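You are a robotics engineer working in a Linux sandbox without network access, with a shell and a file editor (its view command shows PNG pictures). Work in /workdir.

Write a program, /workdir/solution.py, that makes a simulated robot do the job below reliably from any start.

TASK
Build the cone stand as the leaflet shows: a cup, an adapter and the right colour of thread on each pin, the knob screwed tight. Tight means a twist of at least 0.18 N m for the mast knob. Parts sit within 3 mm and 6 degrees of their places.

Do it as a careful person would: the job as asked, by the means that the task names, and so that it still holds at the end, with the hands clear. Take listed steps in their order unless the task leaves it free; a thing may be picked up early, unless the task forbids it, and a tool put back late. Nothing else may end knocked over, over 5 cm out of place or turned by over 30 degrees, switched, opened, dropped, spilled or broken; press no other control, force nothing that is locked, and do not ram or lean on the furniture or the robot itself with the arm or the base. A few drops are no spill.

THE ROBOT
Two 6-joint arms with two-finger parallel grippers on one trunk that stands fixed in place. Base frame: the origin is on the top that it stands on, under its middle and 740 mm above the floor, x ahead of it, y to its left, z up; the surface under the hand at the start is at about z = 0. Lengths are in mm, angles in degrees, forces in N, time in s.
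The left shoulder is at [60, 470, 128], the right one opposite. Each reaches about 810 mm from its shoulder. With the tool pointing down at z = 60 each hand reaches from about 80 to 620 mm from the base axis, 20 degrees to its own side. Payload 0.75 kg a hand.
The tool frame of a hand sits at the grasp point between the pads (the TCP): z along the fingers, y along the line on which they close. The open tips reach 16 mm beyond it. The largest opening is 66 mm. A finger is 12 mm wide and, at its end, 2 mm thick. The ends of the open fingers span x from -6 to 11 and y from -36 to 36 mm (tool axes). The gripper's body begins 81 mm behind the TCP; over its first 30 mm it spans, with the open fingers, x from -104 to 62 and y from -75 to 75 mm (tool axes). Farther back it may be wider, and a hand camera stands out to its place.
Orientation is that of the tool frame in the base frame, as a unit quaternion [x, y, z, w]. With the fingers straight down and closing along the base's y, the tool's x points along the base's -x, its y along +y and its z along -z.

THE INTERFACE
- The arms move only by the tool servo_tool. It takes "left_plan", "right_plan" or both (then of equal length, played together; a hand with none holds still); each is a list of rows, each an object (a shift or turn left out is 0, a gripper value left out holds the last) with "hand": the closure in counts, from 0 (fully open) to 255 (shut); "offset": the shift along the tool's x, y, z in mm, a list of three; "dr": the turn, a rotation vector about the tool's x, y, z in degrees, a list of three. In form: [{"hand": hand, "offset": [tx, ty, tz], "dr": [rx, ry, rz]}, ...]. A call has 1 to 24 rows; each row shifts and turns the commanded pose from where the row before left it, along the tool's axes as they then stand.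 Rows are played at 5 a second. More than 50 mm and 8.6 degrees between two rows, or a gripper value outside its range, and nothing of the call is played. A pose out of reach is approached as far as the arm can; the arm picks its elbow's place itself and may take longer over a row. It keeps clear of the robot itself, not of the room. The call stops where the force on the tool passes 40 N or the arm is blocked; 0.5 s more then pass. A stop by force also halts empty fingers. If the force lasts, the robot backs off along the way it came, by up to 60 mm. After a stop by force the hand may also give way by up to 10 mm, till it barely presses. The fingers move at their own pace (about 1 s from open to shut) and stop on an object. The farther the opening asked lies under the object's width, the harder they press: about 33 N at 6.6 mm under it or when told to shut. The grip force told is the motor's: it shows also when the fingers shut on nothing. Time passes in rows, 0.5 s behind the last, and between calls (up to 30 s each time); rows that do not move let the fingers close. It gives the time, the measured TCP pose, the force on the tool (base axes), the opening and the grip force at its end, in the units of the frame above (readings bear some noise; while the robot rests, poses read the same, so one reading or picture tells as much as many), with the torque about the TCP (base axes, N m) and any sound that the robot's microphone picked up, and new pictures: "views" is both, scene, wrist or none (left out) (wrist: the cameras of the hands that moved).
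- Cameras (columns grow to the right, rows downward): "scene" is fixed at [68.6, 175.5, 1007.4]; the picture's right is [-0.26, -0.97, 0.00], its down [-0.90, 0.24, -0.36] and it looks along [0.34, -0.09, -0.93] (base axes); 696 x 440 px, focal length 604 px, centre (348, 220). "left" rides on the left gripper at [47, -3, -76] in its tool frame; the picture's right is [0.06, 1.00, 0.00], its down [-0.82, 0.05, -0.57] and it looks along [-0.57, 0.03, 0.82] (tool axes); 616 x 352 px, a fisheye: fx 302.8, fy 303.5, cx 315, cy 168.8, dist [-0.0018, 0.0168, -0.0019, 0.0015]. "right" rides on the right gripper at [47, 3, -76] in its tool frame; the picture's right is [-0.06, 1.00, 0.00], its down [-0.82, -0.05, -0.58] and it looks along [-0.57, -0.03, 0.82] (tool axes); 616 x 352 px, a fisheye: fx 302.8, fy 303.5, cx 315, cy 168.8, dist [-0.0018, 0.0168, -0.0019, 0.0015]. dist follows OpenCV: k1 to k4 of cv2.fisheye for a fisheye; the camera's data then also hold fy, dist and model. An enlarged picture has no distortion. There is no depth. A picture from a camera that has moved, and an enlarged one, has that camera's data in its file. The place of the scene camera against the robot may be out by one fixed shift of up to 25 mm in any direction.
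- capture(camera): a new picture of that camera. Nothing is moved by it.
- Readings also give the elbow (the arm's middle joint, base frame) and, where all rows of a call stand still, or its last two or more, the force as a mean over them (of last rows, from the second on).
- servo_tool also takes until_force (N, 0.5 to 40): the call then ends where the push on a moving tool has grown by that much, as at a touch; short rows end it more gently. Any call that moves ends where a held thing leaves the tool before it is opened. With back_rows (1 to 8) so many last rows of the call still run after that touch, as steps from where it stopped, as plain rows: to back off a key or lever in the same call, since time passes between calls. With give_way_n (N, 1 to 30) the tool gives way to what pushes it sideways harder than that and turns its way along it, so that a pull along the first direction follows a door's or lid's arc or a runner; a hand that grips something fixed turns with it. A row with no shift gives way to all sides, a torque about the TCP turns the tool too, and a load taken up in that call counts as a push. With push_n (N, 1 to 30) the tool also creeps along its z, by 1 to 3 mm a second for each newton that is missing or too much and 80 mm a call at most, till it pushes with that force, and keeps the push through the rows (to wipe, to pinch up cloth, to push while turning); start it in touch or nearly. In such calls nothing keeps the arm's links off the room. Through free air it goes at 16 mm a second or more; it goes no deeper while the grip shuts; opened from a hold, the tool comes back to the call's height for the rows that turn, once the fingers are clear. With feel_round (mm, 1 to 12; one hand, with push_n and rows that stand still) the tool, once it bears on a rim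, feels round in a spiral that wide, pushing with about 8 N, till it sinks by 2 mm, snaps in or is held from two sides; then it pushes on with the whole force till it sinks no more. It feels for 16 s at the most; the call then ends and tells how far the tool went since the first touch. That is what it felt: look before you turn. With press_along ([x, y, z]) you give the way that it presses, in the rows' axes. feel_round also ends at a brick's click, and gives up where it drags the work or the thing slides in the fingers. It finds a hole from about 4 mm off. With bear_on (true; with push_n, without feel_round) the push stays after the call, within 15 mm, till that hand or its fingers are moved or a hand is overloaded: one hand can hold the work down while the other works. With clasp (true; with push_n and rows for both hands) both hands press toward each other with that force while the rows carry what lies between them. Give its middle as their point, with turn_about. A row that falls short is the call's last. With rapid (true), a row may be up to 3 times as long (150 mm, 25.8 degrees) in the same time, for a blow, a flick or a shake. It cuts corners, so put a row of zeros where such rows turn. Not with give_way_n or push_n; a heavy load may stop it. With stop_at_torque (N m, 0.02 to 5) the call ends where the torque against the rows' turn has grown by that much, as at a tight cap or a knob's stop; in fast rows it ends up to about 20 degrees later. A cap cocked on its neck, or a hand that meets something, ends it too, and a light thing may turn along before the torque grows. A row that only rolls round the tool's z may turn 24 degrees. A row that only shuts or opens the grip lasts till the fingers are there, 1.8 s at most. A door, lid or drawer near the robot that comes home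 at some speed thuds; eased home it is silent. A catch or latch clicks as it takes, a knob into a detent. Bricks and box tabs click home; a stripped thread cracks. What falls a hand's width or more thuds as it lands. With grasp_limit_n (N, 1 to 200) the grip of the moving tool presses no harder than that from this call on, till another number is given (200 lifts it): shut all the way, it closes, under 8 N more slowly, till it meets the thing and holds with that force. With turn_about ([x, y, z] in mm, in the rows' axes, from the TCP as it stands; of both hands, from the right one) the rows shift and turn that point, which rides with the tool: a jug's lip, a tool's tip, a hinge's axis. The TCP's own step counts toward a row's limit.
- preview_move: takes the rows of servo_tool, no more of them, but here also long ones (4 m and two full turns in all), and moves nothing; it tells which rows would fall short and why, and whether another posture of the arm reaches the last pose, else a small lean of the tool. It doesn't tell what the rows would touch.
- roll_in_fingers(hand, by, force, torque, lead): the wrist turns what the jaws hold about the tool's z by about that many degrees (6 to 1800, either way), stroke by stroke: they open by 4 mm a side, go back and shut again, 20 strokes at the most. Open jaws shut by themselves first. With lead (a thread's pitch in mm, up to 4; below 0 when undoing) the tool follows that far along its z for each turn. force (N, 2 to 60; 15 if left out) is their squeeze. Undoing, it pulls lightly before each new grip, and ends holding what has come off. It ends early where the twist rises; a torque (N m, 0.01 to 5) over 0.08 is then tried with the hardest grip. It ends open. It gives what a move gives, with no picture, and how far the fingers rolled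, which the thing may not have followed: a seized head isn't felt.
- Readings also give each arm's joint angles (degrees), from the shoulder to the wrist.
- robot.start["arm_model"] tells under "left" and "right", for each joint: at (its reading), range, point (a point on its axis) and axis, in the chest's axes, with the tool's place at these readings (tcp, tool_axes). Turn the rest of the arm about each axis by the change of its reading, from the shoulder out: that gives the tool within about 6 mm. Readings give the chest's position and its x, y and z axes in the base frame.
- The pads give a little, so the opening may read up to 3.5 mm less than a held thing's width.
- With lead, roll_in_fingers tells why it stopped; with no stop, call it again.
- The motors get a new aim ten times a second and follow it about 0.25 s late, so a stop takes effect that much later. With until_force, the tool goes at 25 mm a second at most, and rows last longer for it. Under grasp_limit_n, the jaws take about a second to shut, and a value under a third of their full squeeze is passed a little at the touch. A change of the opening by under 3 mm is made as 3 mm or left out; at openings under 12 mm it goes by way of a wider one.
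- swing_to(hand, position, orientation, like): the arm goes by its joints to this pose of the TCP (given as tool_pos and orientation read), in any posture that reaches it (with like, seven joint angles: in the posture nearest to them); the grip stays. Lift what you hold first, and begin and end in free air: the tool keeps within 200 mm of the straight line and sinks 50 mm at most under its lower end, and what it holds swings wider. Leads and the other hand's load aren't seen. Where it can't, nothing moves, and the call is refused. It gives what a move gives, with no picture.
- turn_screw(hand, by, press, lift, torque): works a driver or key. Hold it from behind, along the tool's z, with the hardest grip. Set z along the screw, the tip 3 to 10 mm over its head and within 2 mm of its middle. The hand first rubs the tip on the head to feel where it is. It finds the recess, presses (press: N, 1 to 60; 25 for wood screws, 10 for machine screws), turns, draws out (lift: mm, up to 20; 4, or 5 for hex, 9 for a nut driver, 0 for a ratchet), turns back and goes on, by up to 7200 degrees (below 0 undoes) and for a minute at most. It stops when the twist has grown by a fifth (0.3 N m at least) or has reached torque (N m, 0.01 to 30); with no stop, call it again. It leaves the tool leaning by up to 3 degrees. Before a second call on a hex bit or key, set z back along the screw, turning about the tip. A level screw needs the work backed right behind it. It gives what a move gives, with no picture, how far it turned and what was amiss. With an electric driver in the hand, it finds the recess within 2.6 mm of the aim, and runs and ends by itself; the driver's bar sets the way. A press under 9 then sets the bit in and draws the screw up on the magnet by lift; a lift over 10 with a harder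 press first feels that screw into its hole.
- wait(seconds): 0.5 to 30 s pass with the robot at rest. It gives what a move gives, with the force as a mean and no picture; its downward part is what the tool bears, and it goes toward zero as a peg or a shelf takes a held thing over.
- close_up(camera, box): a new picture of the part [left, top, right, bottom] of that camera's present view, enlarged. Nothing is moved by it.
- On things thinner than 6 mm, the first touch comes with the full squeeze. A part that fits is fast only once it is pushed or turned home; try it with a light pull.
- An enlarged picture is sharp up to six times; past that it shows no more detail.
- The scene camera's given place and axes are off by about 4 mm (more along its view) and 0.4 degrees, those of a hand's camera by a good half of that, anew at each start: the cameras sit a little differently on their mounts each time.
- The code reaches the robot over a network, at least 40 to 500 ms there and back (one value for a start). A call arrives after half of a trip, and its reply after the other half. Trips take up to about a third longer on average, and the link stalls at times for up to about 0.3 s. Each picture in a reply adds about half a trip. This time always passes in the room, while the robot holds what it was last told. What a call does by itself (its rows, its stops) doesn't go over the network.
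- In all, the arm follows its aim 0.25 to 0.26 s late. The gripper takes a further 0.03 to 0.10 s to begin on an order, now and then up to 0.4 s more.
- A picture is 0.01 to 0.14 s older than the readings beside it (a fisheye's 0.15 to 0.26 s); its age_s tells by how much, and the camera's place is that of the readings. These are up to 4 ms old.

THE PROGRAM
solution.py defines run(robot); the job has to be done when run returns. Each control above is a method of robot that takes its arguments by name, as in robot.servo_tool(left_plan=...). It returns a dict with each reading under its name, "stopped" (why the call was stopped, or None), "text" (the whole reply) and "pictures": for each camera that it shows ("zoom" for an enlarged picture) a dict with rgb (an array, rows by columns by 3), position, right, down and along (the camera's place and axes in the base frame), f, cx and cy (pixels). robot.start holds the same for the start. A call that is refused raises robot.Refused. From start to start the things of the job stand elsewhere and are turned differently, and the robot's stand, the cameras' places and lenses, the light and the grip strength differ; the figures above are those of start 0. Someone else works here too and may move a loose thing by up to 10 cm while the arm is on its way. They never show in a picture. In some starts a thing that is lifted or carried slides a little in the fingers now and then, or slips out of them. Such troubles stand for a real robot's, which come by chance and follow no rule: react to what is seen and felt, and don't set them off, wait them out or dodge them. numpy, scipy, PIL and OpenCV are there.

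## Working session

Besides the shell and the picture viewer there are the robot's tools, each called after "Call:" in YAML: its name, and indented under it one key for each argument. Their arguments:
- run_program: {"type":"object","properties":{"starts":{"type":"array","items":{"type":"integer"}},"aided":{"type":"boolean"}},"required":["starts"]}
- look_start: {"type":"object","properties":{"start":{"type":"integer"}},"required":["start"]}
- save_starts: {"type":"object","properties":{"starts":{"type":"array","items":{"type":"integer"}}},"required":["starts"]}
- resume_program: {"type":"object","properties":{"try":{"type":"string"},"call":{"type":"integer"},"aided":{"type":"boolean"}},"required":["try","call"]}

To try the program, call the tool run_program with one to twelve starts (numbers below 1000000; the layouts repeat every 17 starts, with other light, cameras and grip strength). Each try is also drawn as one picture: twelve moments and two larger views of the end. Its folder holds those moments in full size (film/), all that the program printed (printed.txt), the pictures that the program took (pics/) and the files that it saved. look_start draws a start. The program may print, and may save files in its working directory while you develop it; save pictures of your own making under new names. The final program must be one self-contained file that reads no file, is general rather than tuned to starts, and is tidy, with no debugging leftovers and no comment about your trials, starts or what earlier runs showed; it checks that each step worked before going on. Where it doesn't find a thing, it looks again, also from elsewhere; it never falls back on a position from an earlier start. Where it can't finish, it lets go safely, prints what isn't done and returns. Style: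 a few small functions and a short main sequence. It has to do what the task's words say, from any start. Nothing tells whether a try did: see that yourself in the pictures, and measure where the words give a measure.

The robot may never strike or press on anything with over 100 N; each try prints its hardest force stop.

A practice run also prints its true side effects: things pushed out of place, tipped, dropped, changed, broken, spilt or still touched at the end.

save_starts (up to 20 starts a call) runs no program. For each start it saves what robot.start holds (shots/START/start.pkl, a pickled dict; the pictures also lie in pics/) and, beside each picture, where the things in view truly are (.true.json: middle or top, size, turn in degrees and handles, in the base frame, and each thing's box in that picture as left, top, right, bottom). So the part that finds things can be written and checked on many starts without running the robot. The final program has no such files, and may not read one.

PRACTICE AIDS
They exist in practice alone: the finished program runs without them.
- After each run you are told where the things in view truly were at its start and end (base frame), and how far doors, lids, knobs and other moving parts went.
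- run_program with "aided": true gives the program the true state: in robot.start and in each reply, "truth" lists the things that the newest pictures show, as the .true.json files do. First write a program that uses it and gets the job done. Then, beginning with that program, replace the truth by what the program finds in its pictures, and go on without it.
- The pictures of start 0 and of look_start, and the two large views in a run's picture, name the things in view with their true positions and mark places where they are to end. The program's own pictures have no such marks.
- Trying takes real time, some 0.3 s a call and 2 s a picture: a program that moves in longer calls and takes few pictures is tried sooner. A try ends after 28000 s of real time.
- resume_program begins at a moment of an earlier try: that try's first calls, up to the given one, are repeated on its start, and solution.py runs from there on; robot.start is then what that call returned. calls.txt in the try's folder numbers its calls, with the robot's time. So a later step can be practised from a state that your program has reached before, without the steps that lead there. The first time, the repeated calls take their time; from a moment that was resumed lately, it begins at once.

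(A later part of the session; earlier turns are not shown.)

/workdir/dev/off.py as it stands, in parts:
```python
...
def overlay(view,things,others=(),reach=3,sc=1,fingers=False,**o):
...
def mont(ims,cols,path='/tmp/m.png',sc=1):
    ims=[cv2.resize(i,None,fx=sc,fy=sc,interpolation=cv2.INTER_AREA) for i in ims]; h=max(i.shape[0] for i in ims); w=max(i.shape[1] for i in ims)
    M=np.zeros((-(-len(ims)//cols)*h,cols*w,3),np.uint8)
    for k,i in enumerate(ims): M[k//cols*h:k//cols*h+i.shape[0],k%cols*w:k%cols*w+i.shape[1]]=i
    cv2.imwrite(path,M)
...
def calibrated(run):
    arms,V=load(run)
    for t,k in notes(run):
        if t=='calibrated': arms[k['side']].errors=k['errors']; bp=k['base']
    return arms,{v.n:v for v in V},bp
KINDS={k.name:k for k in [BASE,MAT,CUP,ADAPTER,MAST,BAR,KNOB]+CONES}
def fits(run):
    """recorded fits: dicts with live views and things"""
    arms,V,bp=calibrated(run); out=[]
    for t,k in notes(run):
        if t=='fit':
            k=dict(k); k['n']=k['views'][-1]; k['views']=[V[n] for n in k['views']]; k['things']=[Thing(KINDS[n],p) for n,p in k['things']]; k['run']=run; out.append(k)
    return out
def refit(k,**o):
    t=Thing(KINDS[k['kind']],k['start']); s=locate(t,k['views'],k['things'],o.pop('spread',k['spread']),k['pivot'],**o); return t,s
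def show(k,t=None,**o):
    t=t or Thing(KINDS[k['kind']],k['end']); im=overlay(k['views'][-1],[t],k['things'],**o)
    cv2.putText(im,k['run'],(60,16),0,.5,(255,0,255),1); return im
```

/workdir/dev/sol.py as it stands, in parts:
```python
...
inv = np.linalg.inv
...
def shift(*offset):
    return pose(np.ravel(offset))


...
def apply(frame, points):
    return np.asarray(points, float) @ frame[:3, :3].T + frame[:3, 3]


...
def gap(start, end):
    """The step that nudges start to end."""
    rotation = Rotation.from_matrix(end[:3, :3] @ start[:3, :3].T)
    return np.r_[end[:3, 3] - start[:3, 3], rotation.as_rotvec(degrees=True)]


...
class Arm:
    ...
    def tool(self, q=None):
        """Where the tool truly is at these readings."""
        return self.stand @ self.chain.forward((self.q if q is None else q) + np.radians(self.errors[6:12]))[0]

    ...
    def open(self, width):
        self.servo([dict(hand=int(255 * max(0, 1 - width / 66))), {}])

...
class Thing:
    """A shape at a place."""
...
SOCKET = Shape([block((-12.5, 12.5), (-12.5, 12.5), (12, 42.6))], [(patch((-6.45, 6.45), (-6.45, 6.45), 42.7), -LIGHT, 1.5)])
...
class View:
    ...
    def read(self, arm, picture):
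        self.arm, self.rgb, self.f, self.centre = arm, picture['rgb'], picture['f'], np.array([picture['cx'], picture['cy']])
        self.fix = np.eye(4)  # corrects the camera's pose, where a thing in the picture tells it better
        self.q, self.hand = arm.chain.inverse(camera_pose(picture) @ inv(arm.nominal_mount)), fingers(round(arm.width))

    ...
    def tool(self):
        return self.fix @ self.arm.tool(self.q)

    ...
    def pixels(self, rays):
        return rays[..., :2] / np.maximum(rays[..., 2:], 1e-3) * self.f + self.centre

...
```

```bash
cd /workdir; awk '$1>=600' runs/028_start116/log.txt | cut -c1-260; cat dev/sf.py dev/t20.py dev/off.py
```

```text
603 trimmed at=[-0.52 -0.54 11.65] steps=[-0.01 -0.07]
604 dipped at=[ 0.69 -0.1  -0.15] force=[-0.6  0.7  1.8]
605 deeper at=[1.3  0.59 0.26] force=[ 0.4 -0.4  7.2]
607   fit gauge knob score=0.79 tries=10 moved=[ 1.68  2.04  0.19 -0.17 -1.55 -0.32]
612   fit witness mast score=0.41 tries=10 moved=[-6.12 -1.23  0.01 -0.    0.    0.  ]
612   fit witness mast score=0.82 tries=2 moved=[-1.04  0.65  0.01  0.03  0.02 -0.07]
612   fit witness knob score=0.45 tries=10 moved=[-0.53 -0.15  0.64  1.07 -0.45  0.  ]
621 trimmed at=[-0.34 -0.17 11.56] steps=[0.03 0.03]
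622 dipped at=[-0.47 -0.81  0.1 ] force=[-1.7  1.3  1.8]
623 deeper at=[ 0.14 -0.02  0.1 ] force=[0.3 0.3 6.1]
625   fit gauge knob score=0.74 tries=10 moved=[ 0.34  0.81  0.36 -0.04 -1.14 -0.05]
630   fit witness mast score=0.81 tries=5 moved=[-0.    1.79  0.64  0.03  0.03 -0.04]
630   fit witness mast score=0.53 tries=10 moved=[-6.09 -1.26 -0.08 -0.    0.    0.01]
630   fit witness knob score=0.44 tries=10 moved=[-2.32 -2.12  1.09  0.38  0.32 -0.  ]
634 trimmed at=[-0.39 -0.42 13.31] steps=[-0.01  0.07]
635 dipped at=[0.68 0.26 0.33] force=[ 0.7 -0.6  4.3]
636 deeper at=[ 1.89  1.06 -0.06] force=[-1.1  0.4  6.8]
638   fit gauge knob score=0.29 tries=10 moved=[ 2.19  1.28  0.09 -0.15  1.49 -0.2 ]
638   fit gauge knob score=0.71 tries=10 moved=[ 1.99  2.42  0.5  -0.04 -0.75 -0.39]
643   fit witness mast score=0.44 tries=10 moved=[-6.12 -0.75  0.22  0.    0.   -0.04]
643   fit witness mast score=0.79 tries=10 moved=[-0.44  2.    0.46  0.03  0.02  0.1 ]
643   fit witness knob score=0.49 tries=10 moved=[0.53 0.05 0.94 0.14 0.02 0.  ]
648 trimmed at=[-0.41 -0.34 12.89] steps=[0.01 0.05]
649 dipped at=[ 0.17  0.91 -2.94] force=[-0.9  0.2 -0.5]
662 stroke Tq=0.05 w=24.10
666 stroke Tq=0.04 w=24.30
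670 stroke Tq=0.05 w=24.30
674 stroke Tq=0.05 w=24.80
678 stroke Tq=0.08 w=24.80
683 stroke Tq=0.04 w=25.40
690   [servo_tool stopped: stopped in row 15 (left hand): the torque grew by the amount asked; the commanded pose is now the measured one]
723   [servo_tool stopped: stopped in row 2 (left hand): the held thing left the tool; the commanded pose is now the measured one]
734 tightened twists=[ 0.11  0.13  0.14  0.2   0.13  0.19  0.17  0.2   0.2   0.2   0.2   0.21  0.21  0.21  0.19  0.17  0.01  0.09  0.21 -0.06 -0.05 -0.16 -0.01  0.02  0.1  -0.02 -0.02  0.01 -0.03 -0.04  0.01 -0.01 -0.02
745 TROUBLE what=the knob has come off
756   fit seated knob score=0.78 tries=10 moved=[ 0.28  1.08 -0.71  0.18 -0.39  0.01]
756 seated? kind=knob miss=[ 0.28  1.08 -0.71  0.18 -0.39  0.01]
771   [servo_tool stopped: stopped in row 3 (left hand): the torque grew by the amount asked; the commanded pose is now the measured one]
805   [servo_tool stopped: stopped in row 1 (left hand): the held thing left the tool; the commanded pose is now the measured one]
812 tightened twists=[ 0.19  0.13  0.15  0.17  0.23  0.2   0.19  0.17  0.23  0.19  0.21  0.2   0.25  0.21  0.21  0.16  0.23  0.23  0.2   0.14  0.16  0.25  0.02  0.16  0.    0.1  -0.01  0.03 -0.05  0.    0.01  0.01  0.03
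824   [servo_tool stopped: stopped in row 3 (left hand): the torque grew by the amount asked; the commanded pose is now the measured one]
841 tightened twists=[0.19 0.12 0.17 0.13 0.06 0.15 0.24 0.28 0.22 0.3  0.33] friction=0.04 heard=None
854   fit check_head bar score=0.91 tries=2 moved=[-0.03  1.58  1.64  0.44  0.1  -0.39]
854   fit check_head knob score=0.62 tries=10 moved=[ 0.05 -0.01 -1.29 -0.01  0.01  0.  ]
854 head score=0.62 lift=-0.29 skew=-0.39
"""sf.py run n n n: overlays of recorded fits, refitted with the present code"""
from off import *
F=fits(sys.argv[1]); ims=[]
for n in sys.argv[2:]:
    for k in F:
        if k['n']==int(n):
            t,s=refit(k); print(n,k['kind'],k['why'],'was %.2f now %.2f'%(k['score'],s),gap(inv(k['pivot'])@k['start'],inv(k['pivot'])@t.pose)); ims.append(show(k,t))
mont(ims,2 if len(ims)<5 else 3,sc=1 if len(ims)<5 else .8)
from off import *
ims=[]
for a in sys.argv[1:]:
    run,n=a.split(':')
    for k in fits(run):
        if k['n']==int(n):
            t,s=refit(k); print(run,n,k['kind'],k['why'],'was %.2f now %.2f'%(k['score'],s),gap(inv(k['pivot'])@k['start'],inv(k['pivot'])@t.pose)); ims.append(show(k,t))
mont(ims,2 if len(ims)<5 else 3,sc=1 if len(ims)<3 else .8)
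"""dev: offline replay helpers"""
import sys,time,pickle; sys.path.insert(0,'/workdir/dev')
import sol; from sol import *; from rec import read; import tab
np.set_printoptions(precision=2,suppress=True,linewidth=170)
class FakeRobot:
    def __init__(s,start): s.start=start
def load(run):
    L=read(f'/workdir/runs/{run}/rec.pkl'); rb=FakeRobot(([k['start'] for n,k,r in L if n=='note:start']+[L[0][2]])[0]); arms={s:Arm(rb,s,dict(rb.start)) for s in('left','right')}; views=[]; tag=None; n=0
    for name,k,r in L[1:]:
        if name.startswith('note'):
            if name=='note:view': tag=k.get('name')
            continue
        n=r.get('n',n+1)
        if name=='close_up' and k['camera']!='scene':
            v=View.__new__(View); v.read(arms[k['camera']],r['pictures']['zoom']); v.tag=tag; v.n=n; v.side=k['camera']; views.append(v)
        elif 'left_tool_pos' in r:
            for a in arms.values(): a.reply=r
    return arms,views
def overlay(view,things,others=(),reach=3,sc=1,fingers=False,**o):
    im=cv2.resize(view.rgb[...,::-1],None,fx=sc,fy=sc,interpolation=cv2.INTER_CUBIC)
    dot=lambda p,c,r=14: cv2.circle(im,tuple(int(v) for v in ((p+.5)*sc-.5)*16),r,c,-1,cv2.LINE_AA,4)
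    for t in things:
        fr=inv(view.camera)@t.pose; rows=t.shape.edges; f=np.einsum('ni,nki->nk',inv(fr)[:3,3]-rows[:,0],rows[:,2:4])>0; rows=rows[f[:,0]!=f[:,1]]
        rows=rows[view.shows(apply(t.pose,rows[:,0]),{t,*others},**o)]
        for p in view.pixels(apply(fr,rows[:,0])): dot(p,(0,0,255))
        tr=Trace(view,t,others,reach,**o)
        for p,m in zip(view.pixels(apply(fr,tr.points)),tr.misses()):
            if abs(m)<1: dot(p,(0,255,0))
    if fingers:
        P=apply(inv(view.camera)@view.tool,view.hand.skin); P=P[P[:,2]>3]
        for p in view.pixels(P):
            if abs(p).max()<2000: dot(p,(255,0,255),10)
    cv2.putText(im,str(getattr(view,'n','')),(3,16),0,.6,(255,0,255),2)
    return im
def mont(ims,cols,path='/tmp/m.png',sc=1):
    ims=[cv2.resize(i,None,fx=sc,fy=sc,interpolation=cv2.INTER_AREA) for i in ims]; h=max(i.shape[0] for i in ims); w=max(i.shape[1] for i in ims)
    M=np.zeros((-(-len(ims)//cols)*h,cols*w,3),np.uint8)
    for k,i in enumerate(ims): M[k//cols*h:k//cols*h+i.shape[0],k%cols*w:k%cols*w+i.shape[1]]=i
    cv2.imwrite(path,M)
def notes(run):
    return [(n[5:],k) for n,k,r in read(f'/workdir/runs/{run}/rec.pkl') if n.startswith('note')]
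def calibrated(run):
    arms,V=load(run)
    for t,k in notes(run):
        if t=='calibrated': arms[k['side']].errors=k['errors']; bp=k['base']
    return arms,{v.n:v for v in V},bp
KINDS={k.name:k for k in [BASE,MAT,CUP,ADAPTER,MAST,BAR,KNOB]+CONES}
def fits(run):
    """recorded fits: dicts with live views and things"""
    arms,V,bp=calibrated(run); out=[]
    for t,k in notes(run):
        if t=='fit':
            k=dict(k); k['n']=k['views'][-1]; k['views']=[V[n] for n in k['views']]; k['things']=[Thing(KINDS[n],p) for n,p in k['things']]; k['run']=run; out.append(k)
    return out
def refit(k,**o):
    t=Thing(KINDS[k['kind']],k['start']); s=locate(t,k['views'],k['things'],o.pop('spread',k['spread']),k['pivot'],**o); return t,s
def show(k,t=None,**o):
    t=t or Thing(KINDS[k['kind']],k['end']); im=overlay(k['views'][-1],[t],k['things'],**o)
    cv2.putText(im,k['run'],(60,16),0,.5,(255,0,255),1); return im
```

```bash
cd /workdir/dev; cat > t26.py <<'EOF'
"""t26.py run:n ...: all views of the witness fits that end at call n"""
from off import *
KINDS[None]=SOCKET
ims=[]
for a in sys.argv[1:]:
    run,n=a.split(':'); F=fits(run); 
    for k in F:
        if k['why']=='witness' and int(n)-6<=k['n']<=int(n) and len(k['views'])==1:
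            t=Thing(KINDS[k['kind']],k['end']); print(run,k['n'],k['kind'],'%.2f'%k['score'],gap(inv(k['pivot'])@k['start'],inv(k['pivot'])@t.pose))
            ims.append(show(k,t))
mont(ims,2 if len(ims)<5 else 3,sc=1 if len(ims)<5 else .8)
EOF
python3 t26.py 028_start116:612 028_start115:468
```

```text
028_start116 609 mast 0.41 [-6.12 -1.23  0.01 -0.    0.    0.  ]
028_start116 612 mast 0.82 [-1.04  0.65  0.01  0.03  0.02 -0.07]
028_start115 465 mast 0.79 [-0.04 -0.04 -0.37 -0.01 -0.01  0.35]
028_start115 468 mast 0.69 [ 1.15 -0.29 -0.1   0.   -0.01 -0.48]
```

View /tmp/m.png

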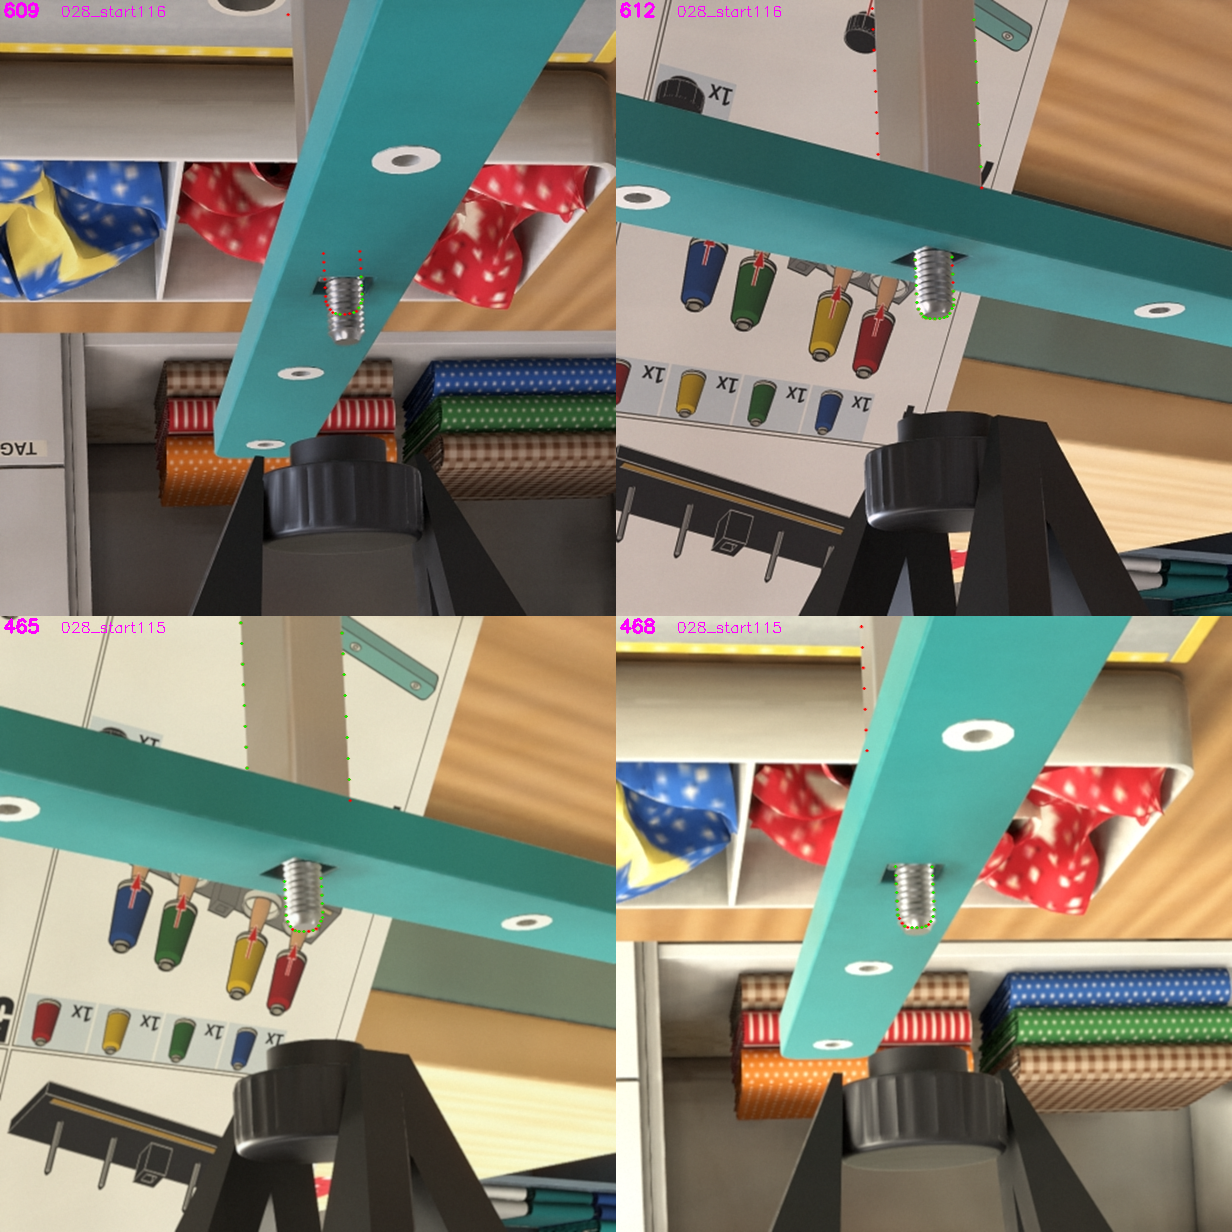

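```bash
cd /workdir; for d in runs/028_*; do echo == $d; sed -n '/plan kind=mast/,$p' $d/log.txt | grep "plan kind\|dipped\|deeper\|fit witness\|TROUBLE\|lowered" | grep -v "side=right" | awk '/plan kind/{k=$3; next} {print k, $0}' | grep "kind=knob" | grep -v "TROUBLE what=the knob [lc]" | cut -c11-120; done
```

```text
== runs/028_start114
477   fit witness mast score=0.70 tries=10 moved=[-0.48 -1.22 -0.28  0.   -0.02 -1.16]
477   fit witness mast score=0.77 tries=10 moved=[ 0.19  0.04 -0.41 -0.01 -0.01  0.41]
477   fit witness knob score=0.51 tries=10 moved=[-0.36  1.3   1.2  -0.3   0.13 -0.  ]
481 dipped at=[-0.32  0.22 -2.66] force=[-1.8  2.4 -3.5]
== runs/028_start115
468   fit witness mast score=0.79 tries=10 moved=[-0.04 -0.04 -0.37 -0.01 -0.01  0.35]
468   fit witness mast score=0.69 tries=10 moved=[ 1.15 -0.29 -0.1   0.   -0.01 -0.48]
468   fit witness knob score=0.46 tries=10 moved=[-1.63 -0.09  1.15  3.08 -0.65  0.01]
473 dipped at=[0.68 1.62 0.76] force=[ 1.2 -0.3  7. ]
474 deeper at=[ 0.4   1.06 -1.73] force=[0.1 0.4 7.1]
491 TROUBLE what=the knob has come off
== runs/028_start116
548   fit witness mast score=0.80 tries=10 moved=[-1.04  1.12  0.23  0.02  0.02 -0.1 ]
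548   fit witness mast score=0.53 tries=10 moved=[-6.32 -1.15 -0.02 -0.    0.    0.03]
548   fit witness knob score=0.52 tries=10 moved=[-1.61 -2.08  1.7   0.45 -0.04  0.  ]
559 dipped at=[-0.15  0.91  0.75] force=[ 0.8 -0.4  3.9]
560 deeper at=[0.11 1.15 0.56] force=[-0.1 -0.6  6.9]
567   fit witness mast score=0.47 tries=10 moved=[-6.14 -1.29 -0.04 -0.    0.    0.04]
567   fit witness mast score=0.83 tries=2 moved=[-0.04  1.77  0.65  0.03  0.03 -0.03]
567   fit witness knob score=0.49 tries=10 moved=[ 1.77  0.09  1.26 -0.35  0.1  -0.  ]
588 dipped at=[ 0.34  0.6  -0.37] force=[-1.   1.1  1.3]
589 deeper at=[ 1.2   1.19 -0.59] force=[-0.4  1.1  4.6]
596   fit witness mast score=0.75 tries=10 moved=[-0.97  1.53  0.35  0.02  0.02 -0.15]
596   fit witness mast score=0.44 tries=10 moved=[-5.91 -1.17 -0.03 -0.    0.    0.02]
596   fit witness knob score=0.43 tries=10 moved=[-1.7  -1.75  1.36  1.19 -0.1  -0.  ]
604 dipped at=[ 0.69 -0.1  -0.15] force=[-0.6  0.7  1.8]
605 deeper at=[1.3  0.59 0.26] force=[ 0.4 -0.4  7.2]
612   fit witness mast score=0.41 tries=10 moved=[-6.12 -1.23  0.01 -0.    0.    0.  ]
612   fit witness mast score=0.82 tries=2 moved=[-1.04  0.65  0.01  0.03  0.02 -0.07]
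612   fit witness knob score=0.45 tries=10 moved=[-0.53 -0.15  0.64  1.07 -0.45  0.  ]
622 dipped at=[-0.47 -0.81  0.1 ] force=[-1.7  1.3  1.8]
623 deeper at=[ 0.14 -0.02  0.1 ] force=[0.3 0.3 6.1]
630   fit witness mast score=0.81 tries=5 moved=[-0.    1.79  0.64  0.03  0.03 -0.04]
630   fit witness mast score=0.53 tries=10 moved=[-6.09 -1.26 -0.08 -0.    0.    0.01]
630   fit witness knob score=0.44 tries=10 moved=[-2.32 -2.12  1.09  0.38  0.32 -0.  ]
635 dipped at=[0.68 0.26 0.33] force=[ 0.7 -0.6  4.3]
636 deeper at=[ 1.89  1.06 -0.06] force=[-1.1  0.4  6.8]
643   fit witness mast score=0.44 tries=10 moved=[-6.12 -0.75  0.22  0.    0.   -0.04]
643   fit witness mast score=0.79 tries=10 moved=[-0.44  2.    0.46  0.03  0.02  0.1 ]
643   fit witness knob score=0.49 tries=10 moved=[0.53 0.05 0.94 0.14 0.02 0.  ]
649 dipped at=[ 0.17  0.91 -2.94] force=[-0.9  0.2 -0.5]
745 TROUBLE what=the knob has come off
== runs/028_start117
== runs/028_start118
496   fit witness mast score=0.77 tries=10 moved=[-0.05 -1.   -0.57  0.03  0.02  0.35]
496   fit witness mast score=0.76 tries=10 moved=[-3.41 -0.35  0.2   0.   -0.02 -0.87]
496   fit witness knob score=0.51 tries=10 moved=[ 0.83  0.01  2.19  1.42  0.14 -0.  ]
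518 dipped at=[ 0.11  0.02 -2.06] force=[ 0.9 -1.2  1.4]
== runs/028_start119
607   fit witness mast score=0.75 tries=10 moved=[-0.06  0.08  0.18  0.01 -0.03 -1.58]
607   fit witness mast score=0.78 tries=10 moved=[ 0.4   0.95 -0.05  0.01  0.01  0.43]
607   fit witness knob score=0.50 tries=10 moved=[ 0.72  0.61  0.73 -0.29  0.19 -0.  ]
610 dipped at=[ 0.66  1.14 -3.3 ] force=[-1.2  2.2 -2.7]
== runs/028_start120
595   fit witness mast score=0.78 tries=10 moved=[0.97 0.68 0.15 0.01 0.01 0.3 ]
595   fit witness mast score=0.80 tries=10 moved=[-0.82 -0.22  0.26  0.01 -0.04 -1.93]
595   fit witness knob score=0.53 tries=10 moved=[ 0.41  0.17  0.54 -0.78  0.14  0.  ]
600 dipped at=[ 0.59  0.86 -3.33] force=[0.9 0.9 1.1]
== runs/028_start121
753   fit witness mast score=0.82 tries=8 moved=[ 1.2  -0.33 -0.23 -0.   -0.01  0.53]
753   fit witness mast score=0.75 tries=10 moved=[-0.32 -0.2   0.12  0.   -0.02 -1.19]
753   fit witness knob score=0.62 tries=10 moved=[-0.88  0.66  0.09 -0.52  0.37  0.  ]
760 dipped at=[ 0.4   0.98 -3.13] force=[-1.4  2.  -1.3]
== runs/028_start122
431   fit witness mast score=0.80 tries=10 moved=[-0.83  1.76  0.    0.   -0.    0.16]
431   fit witness mast score=0.77 tries=10 moved=[-0.45  0.18  0.39  0.01 -0.03 -1.63]
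431   fit witness knob score=0.59 tries=10 moved=[ 0.3   0.07  0.67 -0.07 -0.45  0.  ]
441 dipped at=[ 0.88  0.91 -0.52] force=[0.2 0.7 4.1]
442 deeper at=[ 1.9   1.57 -4.66] force=[ 0.1 -0.3  6.2]
== runs/028_start124
758 TROUBLE what=the knob is not where it was
785   fit witness mast score=0.64 tries=10 moved=[-3.76  4.04 -0.48  0.01  0.01  0.33]
785   fit witness mast score=0.70 tries=10 moved=[ 0.1   0.85  0.29  0.   -0.01 -0.56]
785   fit witness knob score=0.36 tries=10 moved=[ 0.75  1.7   0.66 -1.25  0.32  0.01]
793 dipped at=[ 0.41  0.76 -3.  ] force=[-0.9  0.8 -0.5]
== runs/028_start126
600   fit witness mast score=0.77 tries=10 moved=[-0.42 -0.51  0.06  0.01 -0.03 -1.5 ]
600   fit witness mast score=0.80 tries=10 moved=[0.45 1.16 0.15 0.02 0.01 0.32]
600   fit witness knob score=0.55 tries=10 moved=[-0.94  1.43  0.04 -0.94  0.01 -0.  ]
610 dipped at=[-0.    0.04 -3.04] force=[ 1.4 -0.5 -0.3]
== runs/028_start129
891   fit witness mast score=0.84 tries=2 moved=[ 0.47  0.04 -0.13 -0.01 -0.01  0.22]
891   fit witness mast score=0.74 tries=10 moved=[-0.83 -0.74 -0.28 -0.   -0.01 -0.91]
891   fit witness knob score=0.57 tries=10 moved=[-0.91  0.76 -0.19  0.46 -1.6   0.  ]
904 dipped at=[ 0.9   0.2  -2.63] force=[ 1.7 -1.9  4. ]
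```

```bash
cd /workdir/dev; cat > t27.py <<'EOF'
from off import *
KINDS[None]=SOCKET
ims=[]
for a in sys.argv[1:]:
    run,n=a.split(':'); F=fits(run); 
    for k in F:
        if k['why']=='witness' and k['n']==int(n) and len(k['views'])==1:
            t,s=refit(k,spread=(.7,.7,.3,.1,.1,1)); print(run,k['n'],k['kind'],'%.2f %.2f'%(k['score'],s),gap(inv(k['pivot'])@k['start'],inv(k['pivot'])@t.pose))
            im=overlay(k['views'][0],[t],k['things'],sc=3); p=k['views'][0].pixels(apply(inv(k['views'][0].camera),k['pivot'][:3,3]))*3
            x,y=p.astype(int); ims.append(im[max(0,y-450):y+150,x-300:x+300])
mont(ims,2)
EOF
python3 t27.py 028_start116:609 028_start115:468 028_start118:496 028_start124:782
```

```text
028_start116 609 mast 0.41 0.14 [-0.65 -0.12  0.    0.   -0.   -0.03]
028_start115 468 mast 0.69 0.64 [ 1.07 -0.04 -0.11 -0.   -0.   -0.  ]
028_start118 496 mast 0.76 0.28 [ 0.7  -0.05 -0.11  0.   -0.   -0.02]
028_start124 782 mast 0.64 0.25 [ 0.19 -0.15  0.01  0.01  0.01  0.04]
```

View /tmp/m.png

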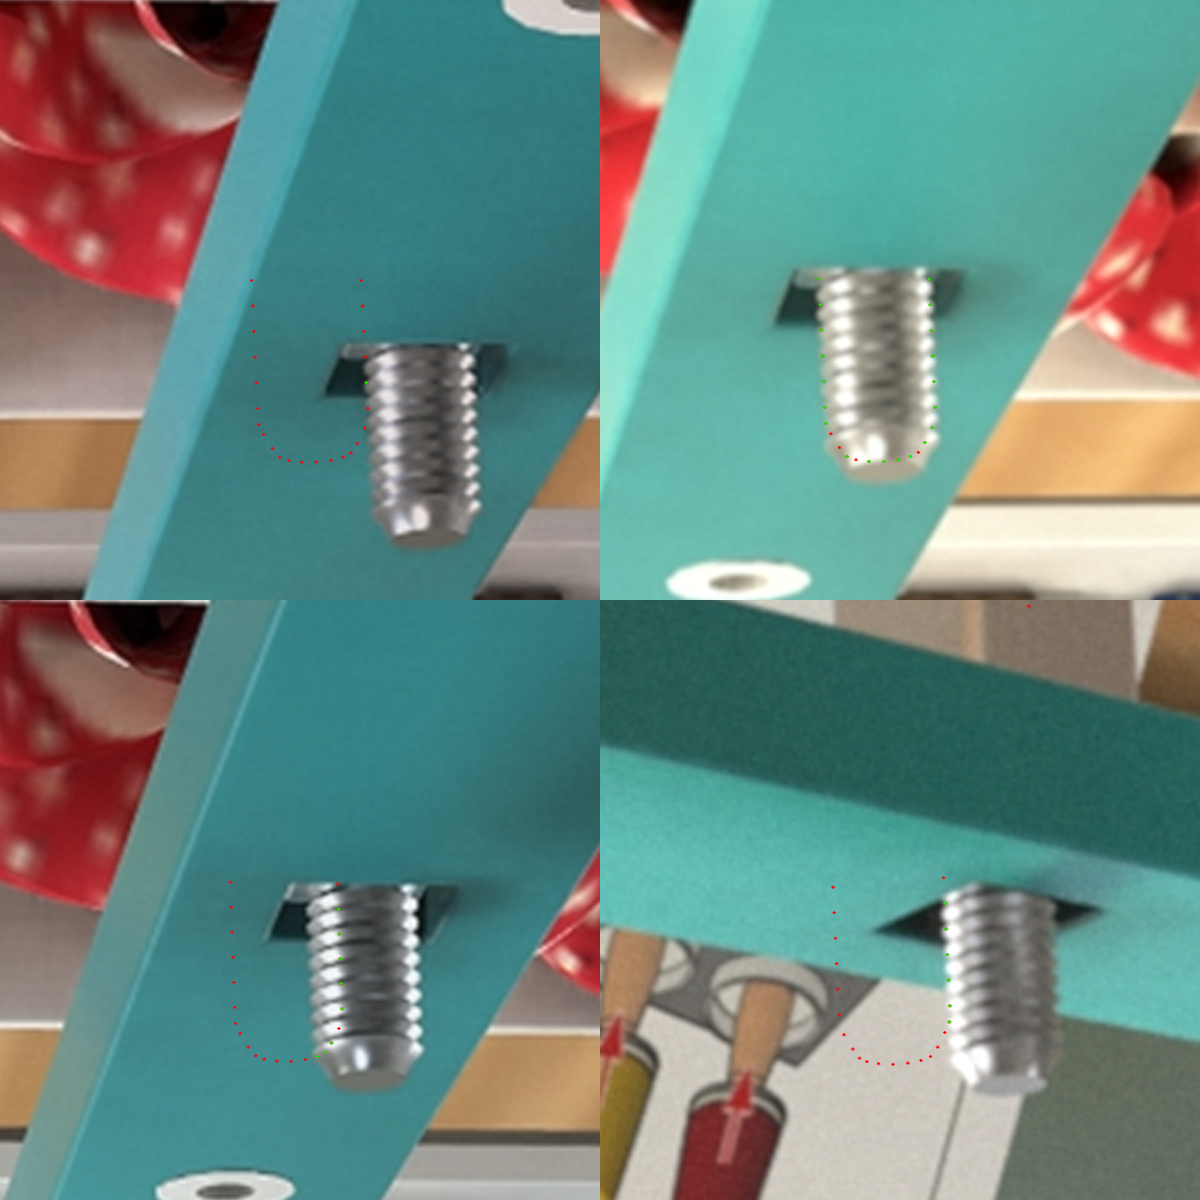

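```bash
cd /workdir; for d in runs/028_*; do echo == $d; sed -n '/plan kind=mast/,/plan kind=bar/p' $d/log.txt | grep "dipped\|deeper\|fit witness\|TROUBLE\|lowered" | cut -c1-110 | head -24; done | grep -v "^.*fit witness None score=0.[6-9]" | head -120
```

```text
== runs/028_start114
395   fit witness mast score=0.71 tries=10 moved=[ 2.84 -0.68 -0.66 -0.85 -1.66 -0.03]
408 dipped at=[-0.33  0.79 -5.96] force=[ 1.9 -1.3 -1.5]
409 lowered level=16 at=[ 0.14  0.53 15.25] force=[-0.5 -1.3 -0.7]
410 lowered level=-1 at=[0.32 0.63 0.29] force=[-3.3  2.9 -0.5]
== runs/028_start115
378   fit witness mast score=0.81 tries=2 moved=[ 3.45 -0.26 -0.58 -0.63 -1.76 -0.02]
394 dipped at=[-0.39  0.11 -2.34] force=[ 0.7 -0.2 -0.1]
395 lowered level=16 at=[ 0.12  0.18 15.46] force=[-1.4 -0.2 -0.1]
396 lowered level=-1 at=[0.55 0.02 0.23] force=[-3.   2.1  1. ]
== runs/028_start116
423   fit witness mast score=0.76 tries=10 moved=[ 3.53 -1.01 -2.42 -0.25 -1.45 -0.02]
432 dipped at=[-0.68  0.97 -5.6 ] force=[ 1.7 -1.2 -1.4]
433 lowered level=16 at=[-0.1   0.42 16.29] force=[-0.6  0.2  0.1]
434 lowered level=-1 at=[0.78 0.89 0.22] force=[1.4 0.3 0.7]
== runs/028_start117
473   fit witness mast score=0.75 tries=10 moved=[ 2.94 -0.28 -1.41 -1.1  -2.35 -0.03]
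491 dipped at=[-0.96 -0.09 -5.92] force=[ 0.7  0.3 -0.5]
492 lowered level=16 at=[-0.54 -0.08 18.  ] force=[ 0.3  0.8 -1. ]
493 lowered level=-1 at=[ 0.48 -0.41  3.45] force=[0.8 1.7 0.8]
494 lowered level=-1 at=[ 0.37 -0.41  1.13] force=[-1.3  1.7  2.1]
== runs/028_start118
414   fit witness mast score=0.83 tries=4 moved=[ 2.07 -0.88 -1.92 -0.4  -1.97 -0.01]
419 dipped at=[-0.14  0.29 -5.75] force=[ 0.6 -1.2 -1. ]
420 lowered level=16 at=[ 0.34 -0.08 15.85] force=[ 1.2 -0.8 -0.7]
421 lowered level=-1 at=[ 0.61  0.26 -0.1 ] force=[0.  0.6 1. ]
== runs/028_start119
387   fit witness mast score=0.66 tries=10 moved=[ 3.47 -0.44 -1.19 -0.16 -2.37 -0.02]
398 dipped at=[ 0.51 -1.93 -0.05] force=[-0.3 -1.4  2.5]
399 deeper at=[ 1.   -2.04  0.  ] force=[ 0.1 -0.4  5.5]
404   fit witness mast score=0.53 tries=10 moved=[ 1.9  -0.29 -0.91  0.38 -0.43 -0.01]
420 dipped at=[ 0.77 -1.15  0.73] force=[0.  0.  1.3]
421 deeper at=[ 1.16 -1.33  0.92] force=[-2.5  2.3  7.7]
426   fit witness mast score=0.59 tries=10 moved=[ 1.26 -0.12 -0.7  -0.24 -0.33 -0.04]
432 dipped at=[ 1.38 -0.56  0.26] force=[ 0.4 -0.3  3.7]
433 deeper at=[ 1.62 -0.8   0.21] force=[-0.2 -0.2  4.9]
438   fit witness mast score=0.54 tries=10 moved=[ 0.87 -0.08 -0.25  0.15 -0.04 -0.01]
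454 dipped at=[ 0.65 -0.22  0.84] force=[-2.   0.8  3. ]
455 deeper at=[ 1.19 -0.77  0.91] force=[-2.1  2.6  8.4]
460   fit witness mast score=0.51 tries=10 moved=[ 0.73  0.34 -0.35  0.17  0.38 -0.01]
472 dipped at=[ 0.65 -0.57  1.14] force=[-0.1  1.3  3.5]
== runs/028_start120
415   fit witness None score=0.34 tries=10 moved=[ 4.14 -0.1   0.77  0.   -0.    0.08]
415 TROUBLE what=the socket or the mast is not where it was
445   fit witness None score=0.32 tries=10 moved=[ 3.99  0.32  0.76 -0.   -0.   -0.1 ]
445 TROUBLE what=the socket or the mast is not where it was
476   fit witness None score=0.32 tries=10 moved=[ 3.73  0.08  0.72 -0.   -0.   -0.1 ]
476 TROUBLE what=the socket or the mast is not where it was
507   fit witness mast score=0.74 tries=10 moved=[ 2.66 -0.14 -0.33 -0.68 -1.99 -0.02]
522 dipped at=[-0.95 -0.16 -4.83] force=[-0.5 -0.1 -0.6]
523 lowered level=16 at=[-0.26 -0.91 15.75] force=[-2.   0.   0.4]
524 lowered level=-1 at=[-0.26 -0.27  0.48] force=[0.6 0.1 0.3]
== runs/028_start121
468   fit witness mast score=0.63 tries=10 moved=[ 2.46  0.07 -1.17 -0.08  0.18 -0.02]
484 dipped at=[ 0.3  -1.65  0.36] force=[0.5 0.7 2.8]
485 deeper at=[ 2.64 -2.76  0.19] force=[-2.4  2.5  9.3]
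490   fit witness mast score=0.55 tries=10 moved=[ 2.67  0.25  3.21  0.14  0.01 -0.02]
507 dipped at=[ 1.38 -0.25  0.45] force=[-1.1  1.5  2.3]
508 deeper at=[ 2.13 -1.55  0.32] force=[-2.9  3.3  9.4]
513   fit witness mast score=0.50 tries=10 moved=[ 1.99  0.09 -0.37 -0.55  0.11 -0.04]
520 dipped at=[ 0.58 -0.15 -0.08] force=[-1.9  2.3  5.4]
521 deeper at=[ 1.14 -0.82  0.13] force=[-3.3  3.1  9.2]
526   fit witness mast score=0.53 tries=10 moved=[ 0.57  0.28  0.12  0.43  0.18 -0.01]
534 dipped at=[-0.21 -0.23 -1.05] force=[-1.9  1.6  2.4]
535 deeper at=[ 0.62 -0.75 -1.06] force=[-4.4  3.2 10.8]
540   fit witness mast score=0.46 tries=10 moved=[-0.02  0.24  0.31  0.03 -0.3   0.  ]
556 dipped at=[ 0.6  -0.55 -1.07] force=[-1.3  0.4  1.6]
== runs/028_start122
366   fit witness None score=0.41 tries=10 moved=[ 1.02  2.31  0.54  0.    0.   -0.09]
366   fit witness mast score=0.55 tries=10 moved=[ 1.71 -0.31 -0.95 -0.41 -0.07 -0.  ]
374 dipped at=[-0.55  0.77 -5.16] force=[ 1.3 -1.3 -1.2]
375 lowered level=16 at=[-0.49  0.36 14.96] force=[ 0.  -1.1 -1.7]
376 lowered level=-1 at=[-0.31  0.21 -0.5 ] force=[ 0.9 -0.4  0.6]
== runs/028_start124
495 TROUBLE what=a move was stopped: stopped in row 6 (left hand): the held thing left the tool; the commanded
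521   fit witness None score=0.25 tries=10 moved=[ 0.88  0.9   0.3  -0.   -0.    0.13]
521 TROUBLE what=the socket or the mast is not where it was
550   fit witness None score=0.23 tries=10 moved=[ 0.82  1.01  0.26  0.    0.   -0.18]
550 TROUBLE what=the socket or the mast is not where it was
579   fit witness None score=0.23 tries=10 moved=[ 1.18  0.01  0.19 -0.   -0.    0.12]
579 TROUBLE what=the socket or the mast is not where it was
608   fit witness None score=0.25 tries=10 moved=[ 0.78  1.78  0.43  0.   -0.    0.17]
608 TROUBLE what=the socket or the mast is not where it was
637   fit witness None score=0.23 tries=10 moved=[ 0.99  0.63  0.26  0.   -0.   -0.06]
637 TROUBLE what=the socket or the mast is not where it was
667   fit witness mast score=0.72 tries=10 moved=[ 3.13 -0.6  -0.82 -1.07 -1.76 -0.03]
682 dipped at=[-0.68  0.56 -4.89] force=[-0.8  0.  -0.2]
683 lowered level=16 at=[-0.4   0.28 16.1 ] force=[-0.3  1.1 -0.9]
684 lowered level=-1 at=[0.05 0.56 0.27] force=[-0.2  2.   0.1]
== runs/028_start126
399   fit witness mast score=0.63 tries=10 moved=[ 2.31  0.56 -0.82 -0.02  0.1  -0.04]
408 dipped at=[ 1.69 -0.41 -0.  ] force=[-0.3  0.7  2.7]
409 deeper at=[ 2.75 -1.01  0.06] force=[-1.3  0.6  6.4]
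414   fit witness mast score=0.54 tries=10 moved=[ 1.63  0.5  -0.41 -0.12  1.53 -0.02]
429 dipped at=[0.54 0.18 0.21] force=[-1.3  2.   4.2]
430 deeper at=[ 1.6  -1.09  0.23] force=[-1.1  0.6  7.9]
435   fit witness mast score=0.51 tries=10 moved=[ 0.49  0.69  0.18  0.09 -0.31 -0.01]
450 dipped at=[ 0.89 -0.12  0.93] force=[-1.8  1.5  4.8]
451 deeper at=[ 1.31 -0.65  1.17] force=[-3.8  2.8 10.8]
456   fit witness mast score=0.47 tries=10 moved=[ 0.71  0.85 -0.04  0.03  0.12 -0.02]
466 dipped at=[ 0.28 -0.14  0.71] force=[-1.9  2.1  5.5]
467 deeper at=[ 1.12 -0.53  0.65] force=[-3.   3.4 12.5]
472   fit witness mast score=0.49 tries=10 moved=[ 0.09  0.65  0.28  0.07 -0.32 -0.  ]
485 dipped at=[-0.26  0.16 -0.67] force=[-0.8  2.7  4.3]
== runs/028_start129
773   fit witness mast score=0.56 tries=10 moved=[ 1.95 -0.96 -1.01  0.18  0.22 -0.02]
786 dipped at=[ 0.87  0.22 -2.88] force=[-1.1 -0.1  2.4]
787 lowered level=16 at=[ 3.71 -1.36 26.89] force=[-3.2  3.3  8.7]
788 lowered level=16 at=[ 4.87 -1.38 26.93] force=[1.7 0.8 7.4]
793   fit witness None score=0.00 tries=10 moved=[0. 0. 0. 0. 0. 0.]
793 TROUBLE what=the socket or the mast is not where it was
822   fit witness mast score=0.55 tries=10 moved=[ 2.7  -1.05  1.77  0.12 -0.16 -0.02]
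828 dipped at=[-1.69  0.65 -5.31] force=[ 2.6 -1.4 -1. ]
829 lowered level=16 at=[-0.31  0.71 17.58] force=[-2.1  3.   0.8]
830 lowered level=-1 at=[0.99 0.53 0.52] force=[ 1.3  0.5 -0.6]
```

```bash
cd /workdir/dev; cat > t28.py <<'EOF'
"""t28.py run:n ...: replays witness (present code) on the recorded views that end at call n"""
from off import *
KINDS[None]=SOCKET
def cases(run):
    F=[k for k in fits(run) if k['why']=='witness']; out=[]
    for i,k in enumerate(F):
        if len(k['views'])==2: out.append((F[i-2],F[i-1],k))
    return out
if __name__=='__main__':
    ims=[]
    for a in sys.argv[1:]:
        run,n=a.split(':')
        for a,b,k in cases(run):
            if k['n']==int(n):
                for m in a,b:
                    v=m['views'][0]; mouth=m['pivot'][:3,3]; v.fix=shift(mouth-apply(m['end']@inv(m['start']),mouth))
                t=Thing(KINDS[k['kind']],k['end']); mate=Thing(KINDS[a['kind']],a['start'])
                for v in k['views']: ims.append(overlay(v,[t,mate],k['things'][:-1]+[t]))
    mont(ims,2 if len(ims)<5 else 4,sc=1 if len(ims)<5 else .7)
EOF
python3 t28.py 028_start119:387 028_start126:399
```

```text
(no output)
```

View /tmp/m.png

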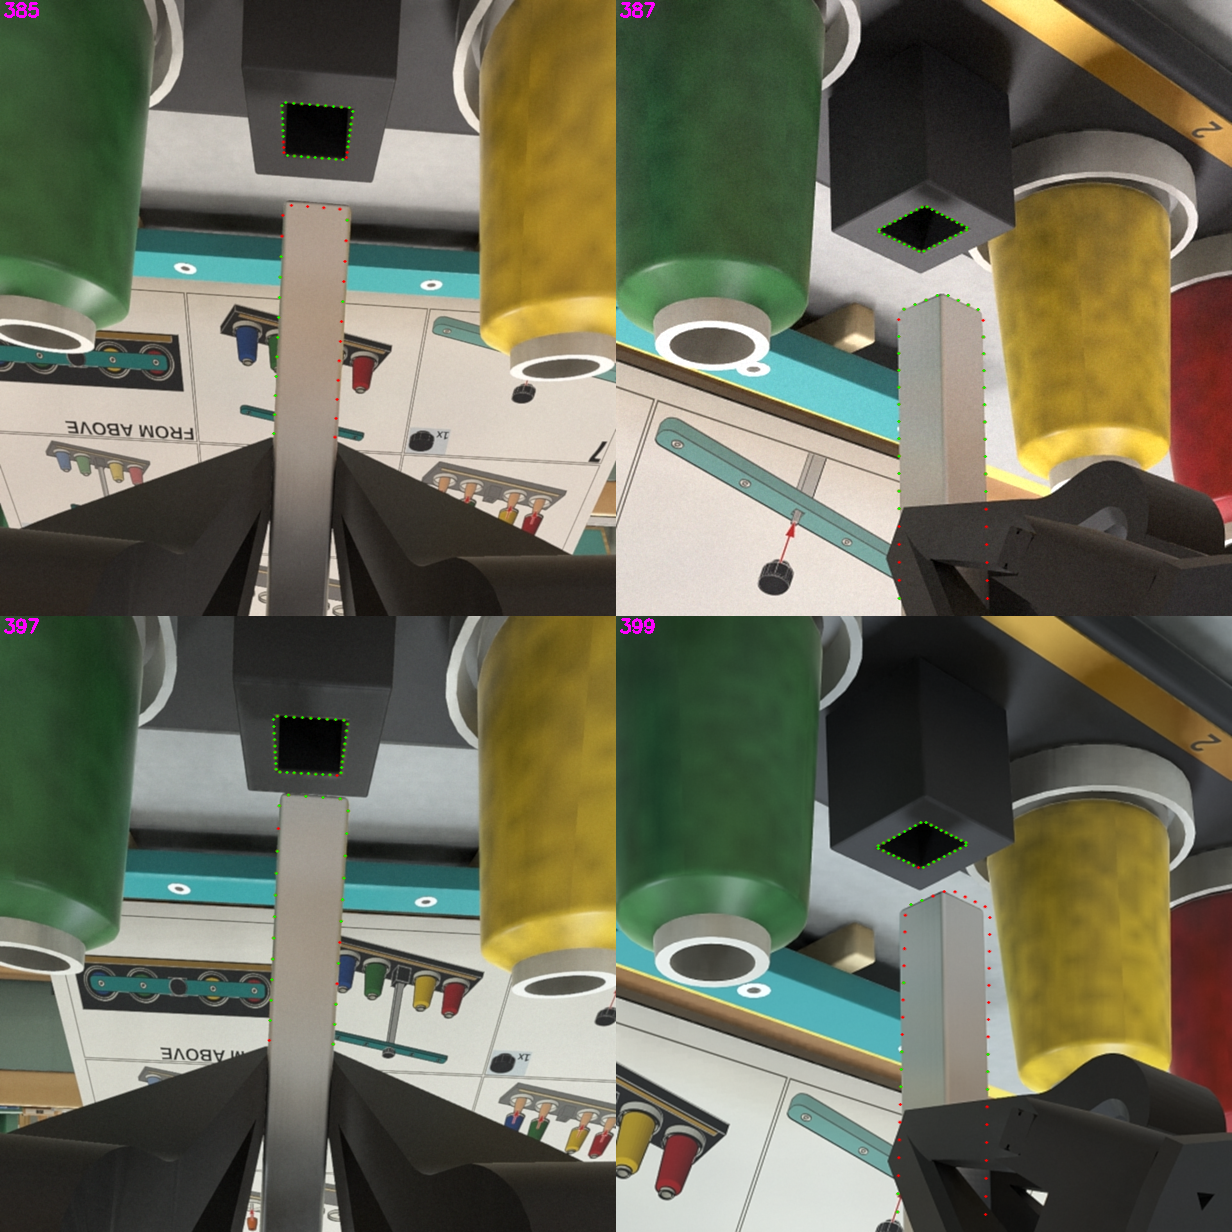

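```bash
cd /workdir/dev; cat > t29.py <<'EOF'
"""witness cases, cached"""
from off import *
import glob,os
KINDS[None]=SOCKET
def collect(run):
    L=read(f'/workdir/runs/{run}/rec.pkl'); arms,V,bp=calibrated(run); out=[]; last=None; F=[]
    for name,k,r in L:
        if r and 'left_tool_pos' in r: last={a:b for a,b in r.items() if a!='pictures'}
        if name=='note:fit' and k['why']=='witness':
            F.append(k)
            if len(k['views'])==2 or k['score']<0.4 and k['kind'] in(None,'mast') and len(k['views'])==1:
                n=max(m for m in V if m<=last['n']+1); ns=sorted(m for m in V if m<=n)[-2:]
                arms['left'].reply=last
                out.append(dict(run=run,n=ns[-1],views=[V[m] for m in ns],tool=arms['left'].tool(),width=arms['left'].width,base=[p for a,p in k['things'] if a=='base'][0],
                   things=[(a,p) for a,p in k['things']],load=(k['kind'],k['start']) if len(k['views'])==2 else k['things'][-1],end=k['end'] if len(k['views'])==2 else None,score=k['score']))
    return out
if __name__=='__main__':
    C=[]
    for d in sorted(glob.glob('/workdir/runs/028_*')):
        for c in collect(os.path.basename(d)):
            for v in c['views']: v.arm=type('A',(),{})() if 0 else v.arm
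            c['views']=[dict(rgb=v.rgb,f=v.f,centre=v.centre,n=v.n,side=v.side,tool=v.arm.tool(v.q),mount=v.arm.mount,width=66 if v.side=='right' else c['width']) for v in c['views']]
            C.append(c); print(c['run'],c['n'],c['load'][0],'%.2f'%c['score'],[v['n'] for v in c['views']])
    pickle.dump(C,open('/tmp/wit.pkl','wb'))
EOF
python3 t29.py | awk '{printf "%s ", $0; if(NR%3==0) print ""}'
```

```text
028_start114 395 mast 0.71 [393, 395] 028_start114 434 bar 0.87 [431, 434] 028_start114 477 knob 0.51 [474, 477] 
028_start115 378 mast 0.81 [376, 378] 028_start115 417 bar 0.76 [414, 417] 028_start115 468 knob 0.46 [465, 468] 
028_start116 423 mast 0.76 [421, 423] 028_start116 456 bar 0.52 [453, 456] 028_start116 478 bar 0.32 [475, 478] 
028_start116 548 knob 0.52 [545, 548] 028_start116 567 knob 0.49 [564, 567] 028_start116 596 knob 0.43 [593, 596] 
028_start116 612 knob 0.45 [609, 612] 028_start116 630 knob 0.44 [627, 630] 028_start116 643 knob 0.49 [640, 643] 
028_start117 473 mast 0.75 [471, 473] 028_start117 517 bar 0.75 [514, 517] 028_start117 535 bar 0.59 [532, 535] 
028_start117 558 bar 0.60 [555, 558] 028_start118 414 mast 0.83 [412, 414] 028_start118 449 bar 0.68 [446, 449] 
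028_start118 462 bar 0.81 [459, 462] 028_start118 496 knob 0.51 [493, 496] 028_start119 387 mast 0.66 [385, 387] 
028_start119 404 mast 0.53 [402, 404] 028_start119 426 mast 0.59 [424, 426] 028_start119 438 mast 0.54 [436, 438] 
028_start119 460 mast 0.51 [458, 460] 028_start119 478 mast 0.54 [476, 478] 028_start119 519 mast 0.79 [516, 519] 
028_start119 558 bar 0.91 [555, 558] 028_start119 607 knob 0.50 [604, 607] 028_start120 415 mast 0.34 [413, 415] 
028_start120 445 mast 0.32 [442, 445] 028_start120 476 mast 0.32 [473, 476] 028_start120 507 mast 0.74 [504, 507] 
028_start120 545 bar 0.83 [542, 545] 028_start120 595 knob 0.53 [592, 595] 028_start121 468 mast 0.63 [466, 468] 
028_start121 490 mast 0.55 [488, 490] 028_start121 513 mast 0.50 [511, 513] 028_start121 526 mast 0.53 [524, 526] 
028_start121 540 mast 0.46 [538, 540] 028_start121 562 mast 0.58 [560, 562] 028_start121 616 mast 0.71 [613, 616] 
028_start121 648 bar 0.93 [645, 648] 028_start121 662 bar 0.86 [659, 662] 028_start121 685 bar 0.73 [682, 685] 
028_start121 704 bar 0.86 [701, 704] 028_start121 753 knob 0.62 [750, 753] 028_start122 366 mast 0.55 [364, 366] 
028_start122 400 bar 0.77 [397, 400] 028_start122 431 knob 0.59 [428, 431] 028_start124 521 mast 0.25 [518, 521] 
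028_start124 550 mast 0.23 [547, 550] 028_start124 579 mast 0.23 [576, 579] 028_start124 608 mast 0.25 [605, 608] 
028_start124 637 mast 0.23 [634, 637] 028_start124 667 mast 0.72 [664, 667] 028_start124 705 bar 0.65 [702, 705] 
028_start124 722 bar 0.63 [719, 722] 028_start124 737 bar 0.73 [734, 737] 028_start124 785 knob 0.36 [782, 785] 
028_start126 399 mast 0.63 [397, 399] 028_start126 414 mast 0.54 [412, 414] 028_start126 435 mast 0.51 [433, 435] 
028_start126 456 mast 0.47 [454, 456] 028_start126 472 mast 0.49 [470, 472] 028_start126 491 mast 0.53 [489, 491] 
028_start126 528 mast 0.70 [525, 528] 028_start126 571 bar 0.86 [568, 571] 028_start126 600 knob 0.55 [597, 600] 
028_start129 773 mast 0.56 [771, 773] 028_start129 793 mast 0.00 [791, 793] 028_start129 822 mast 0.55 [819, 822] 
028_start129 852 bar 0.89 [850, 852] 028_start129 891 knob 0.57 [889, 891] 
```

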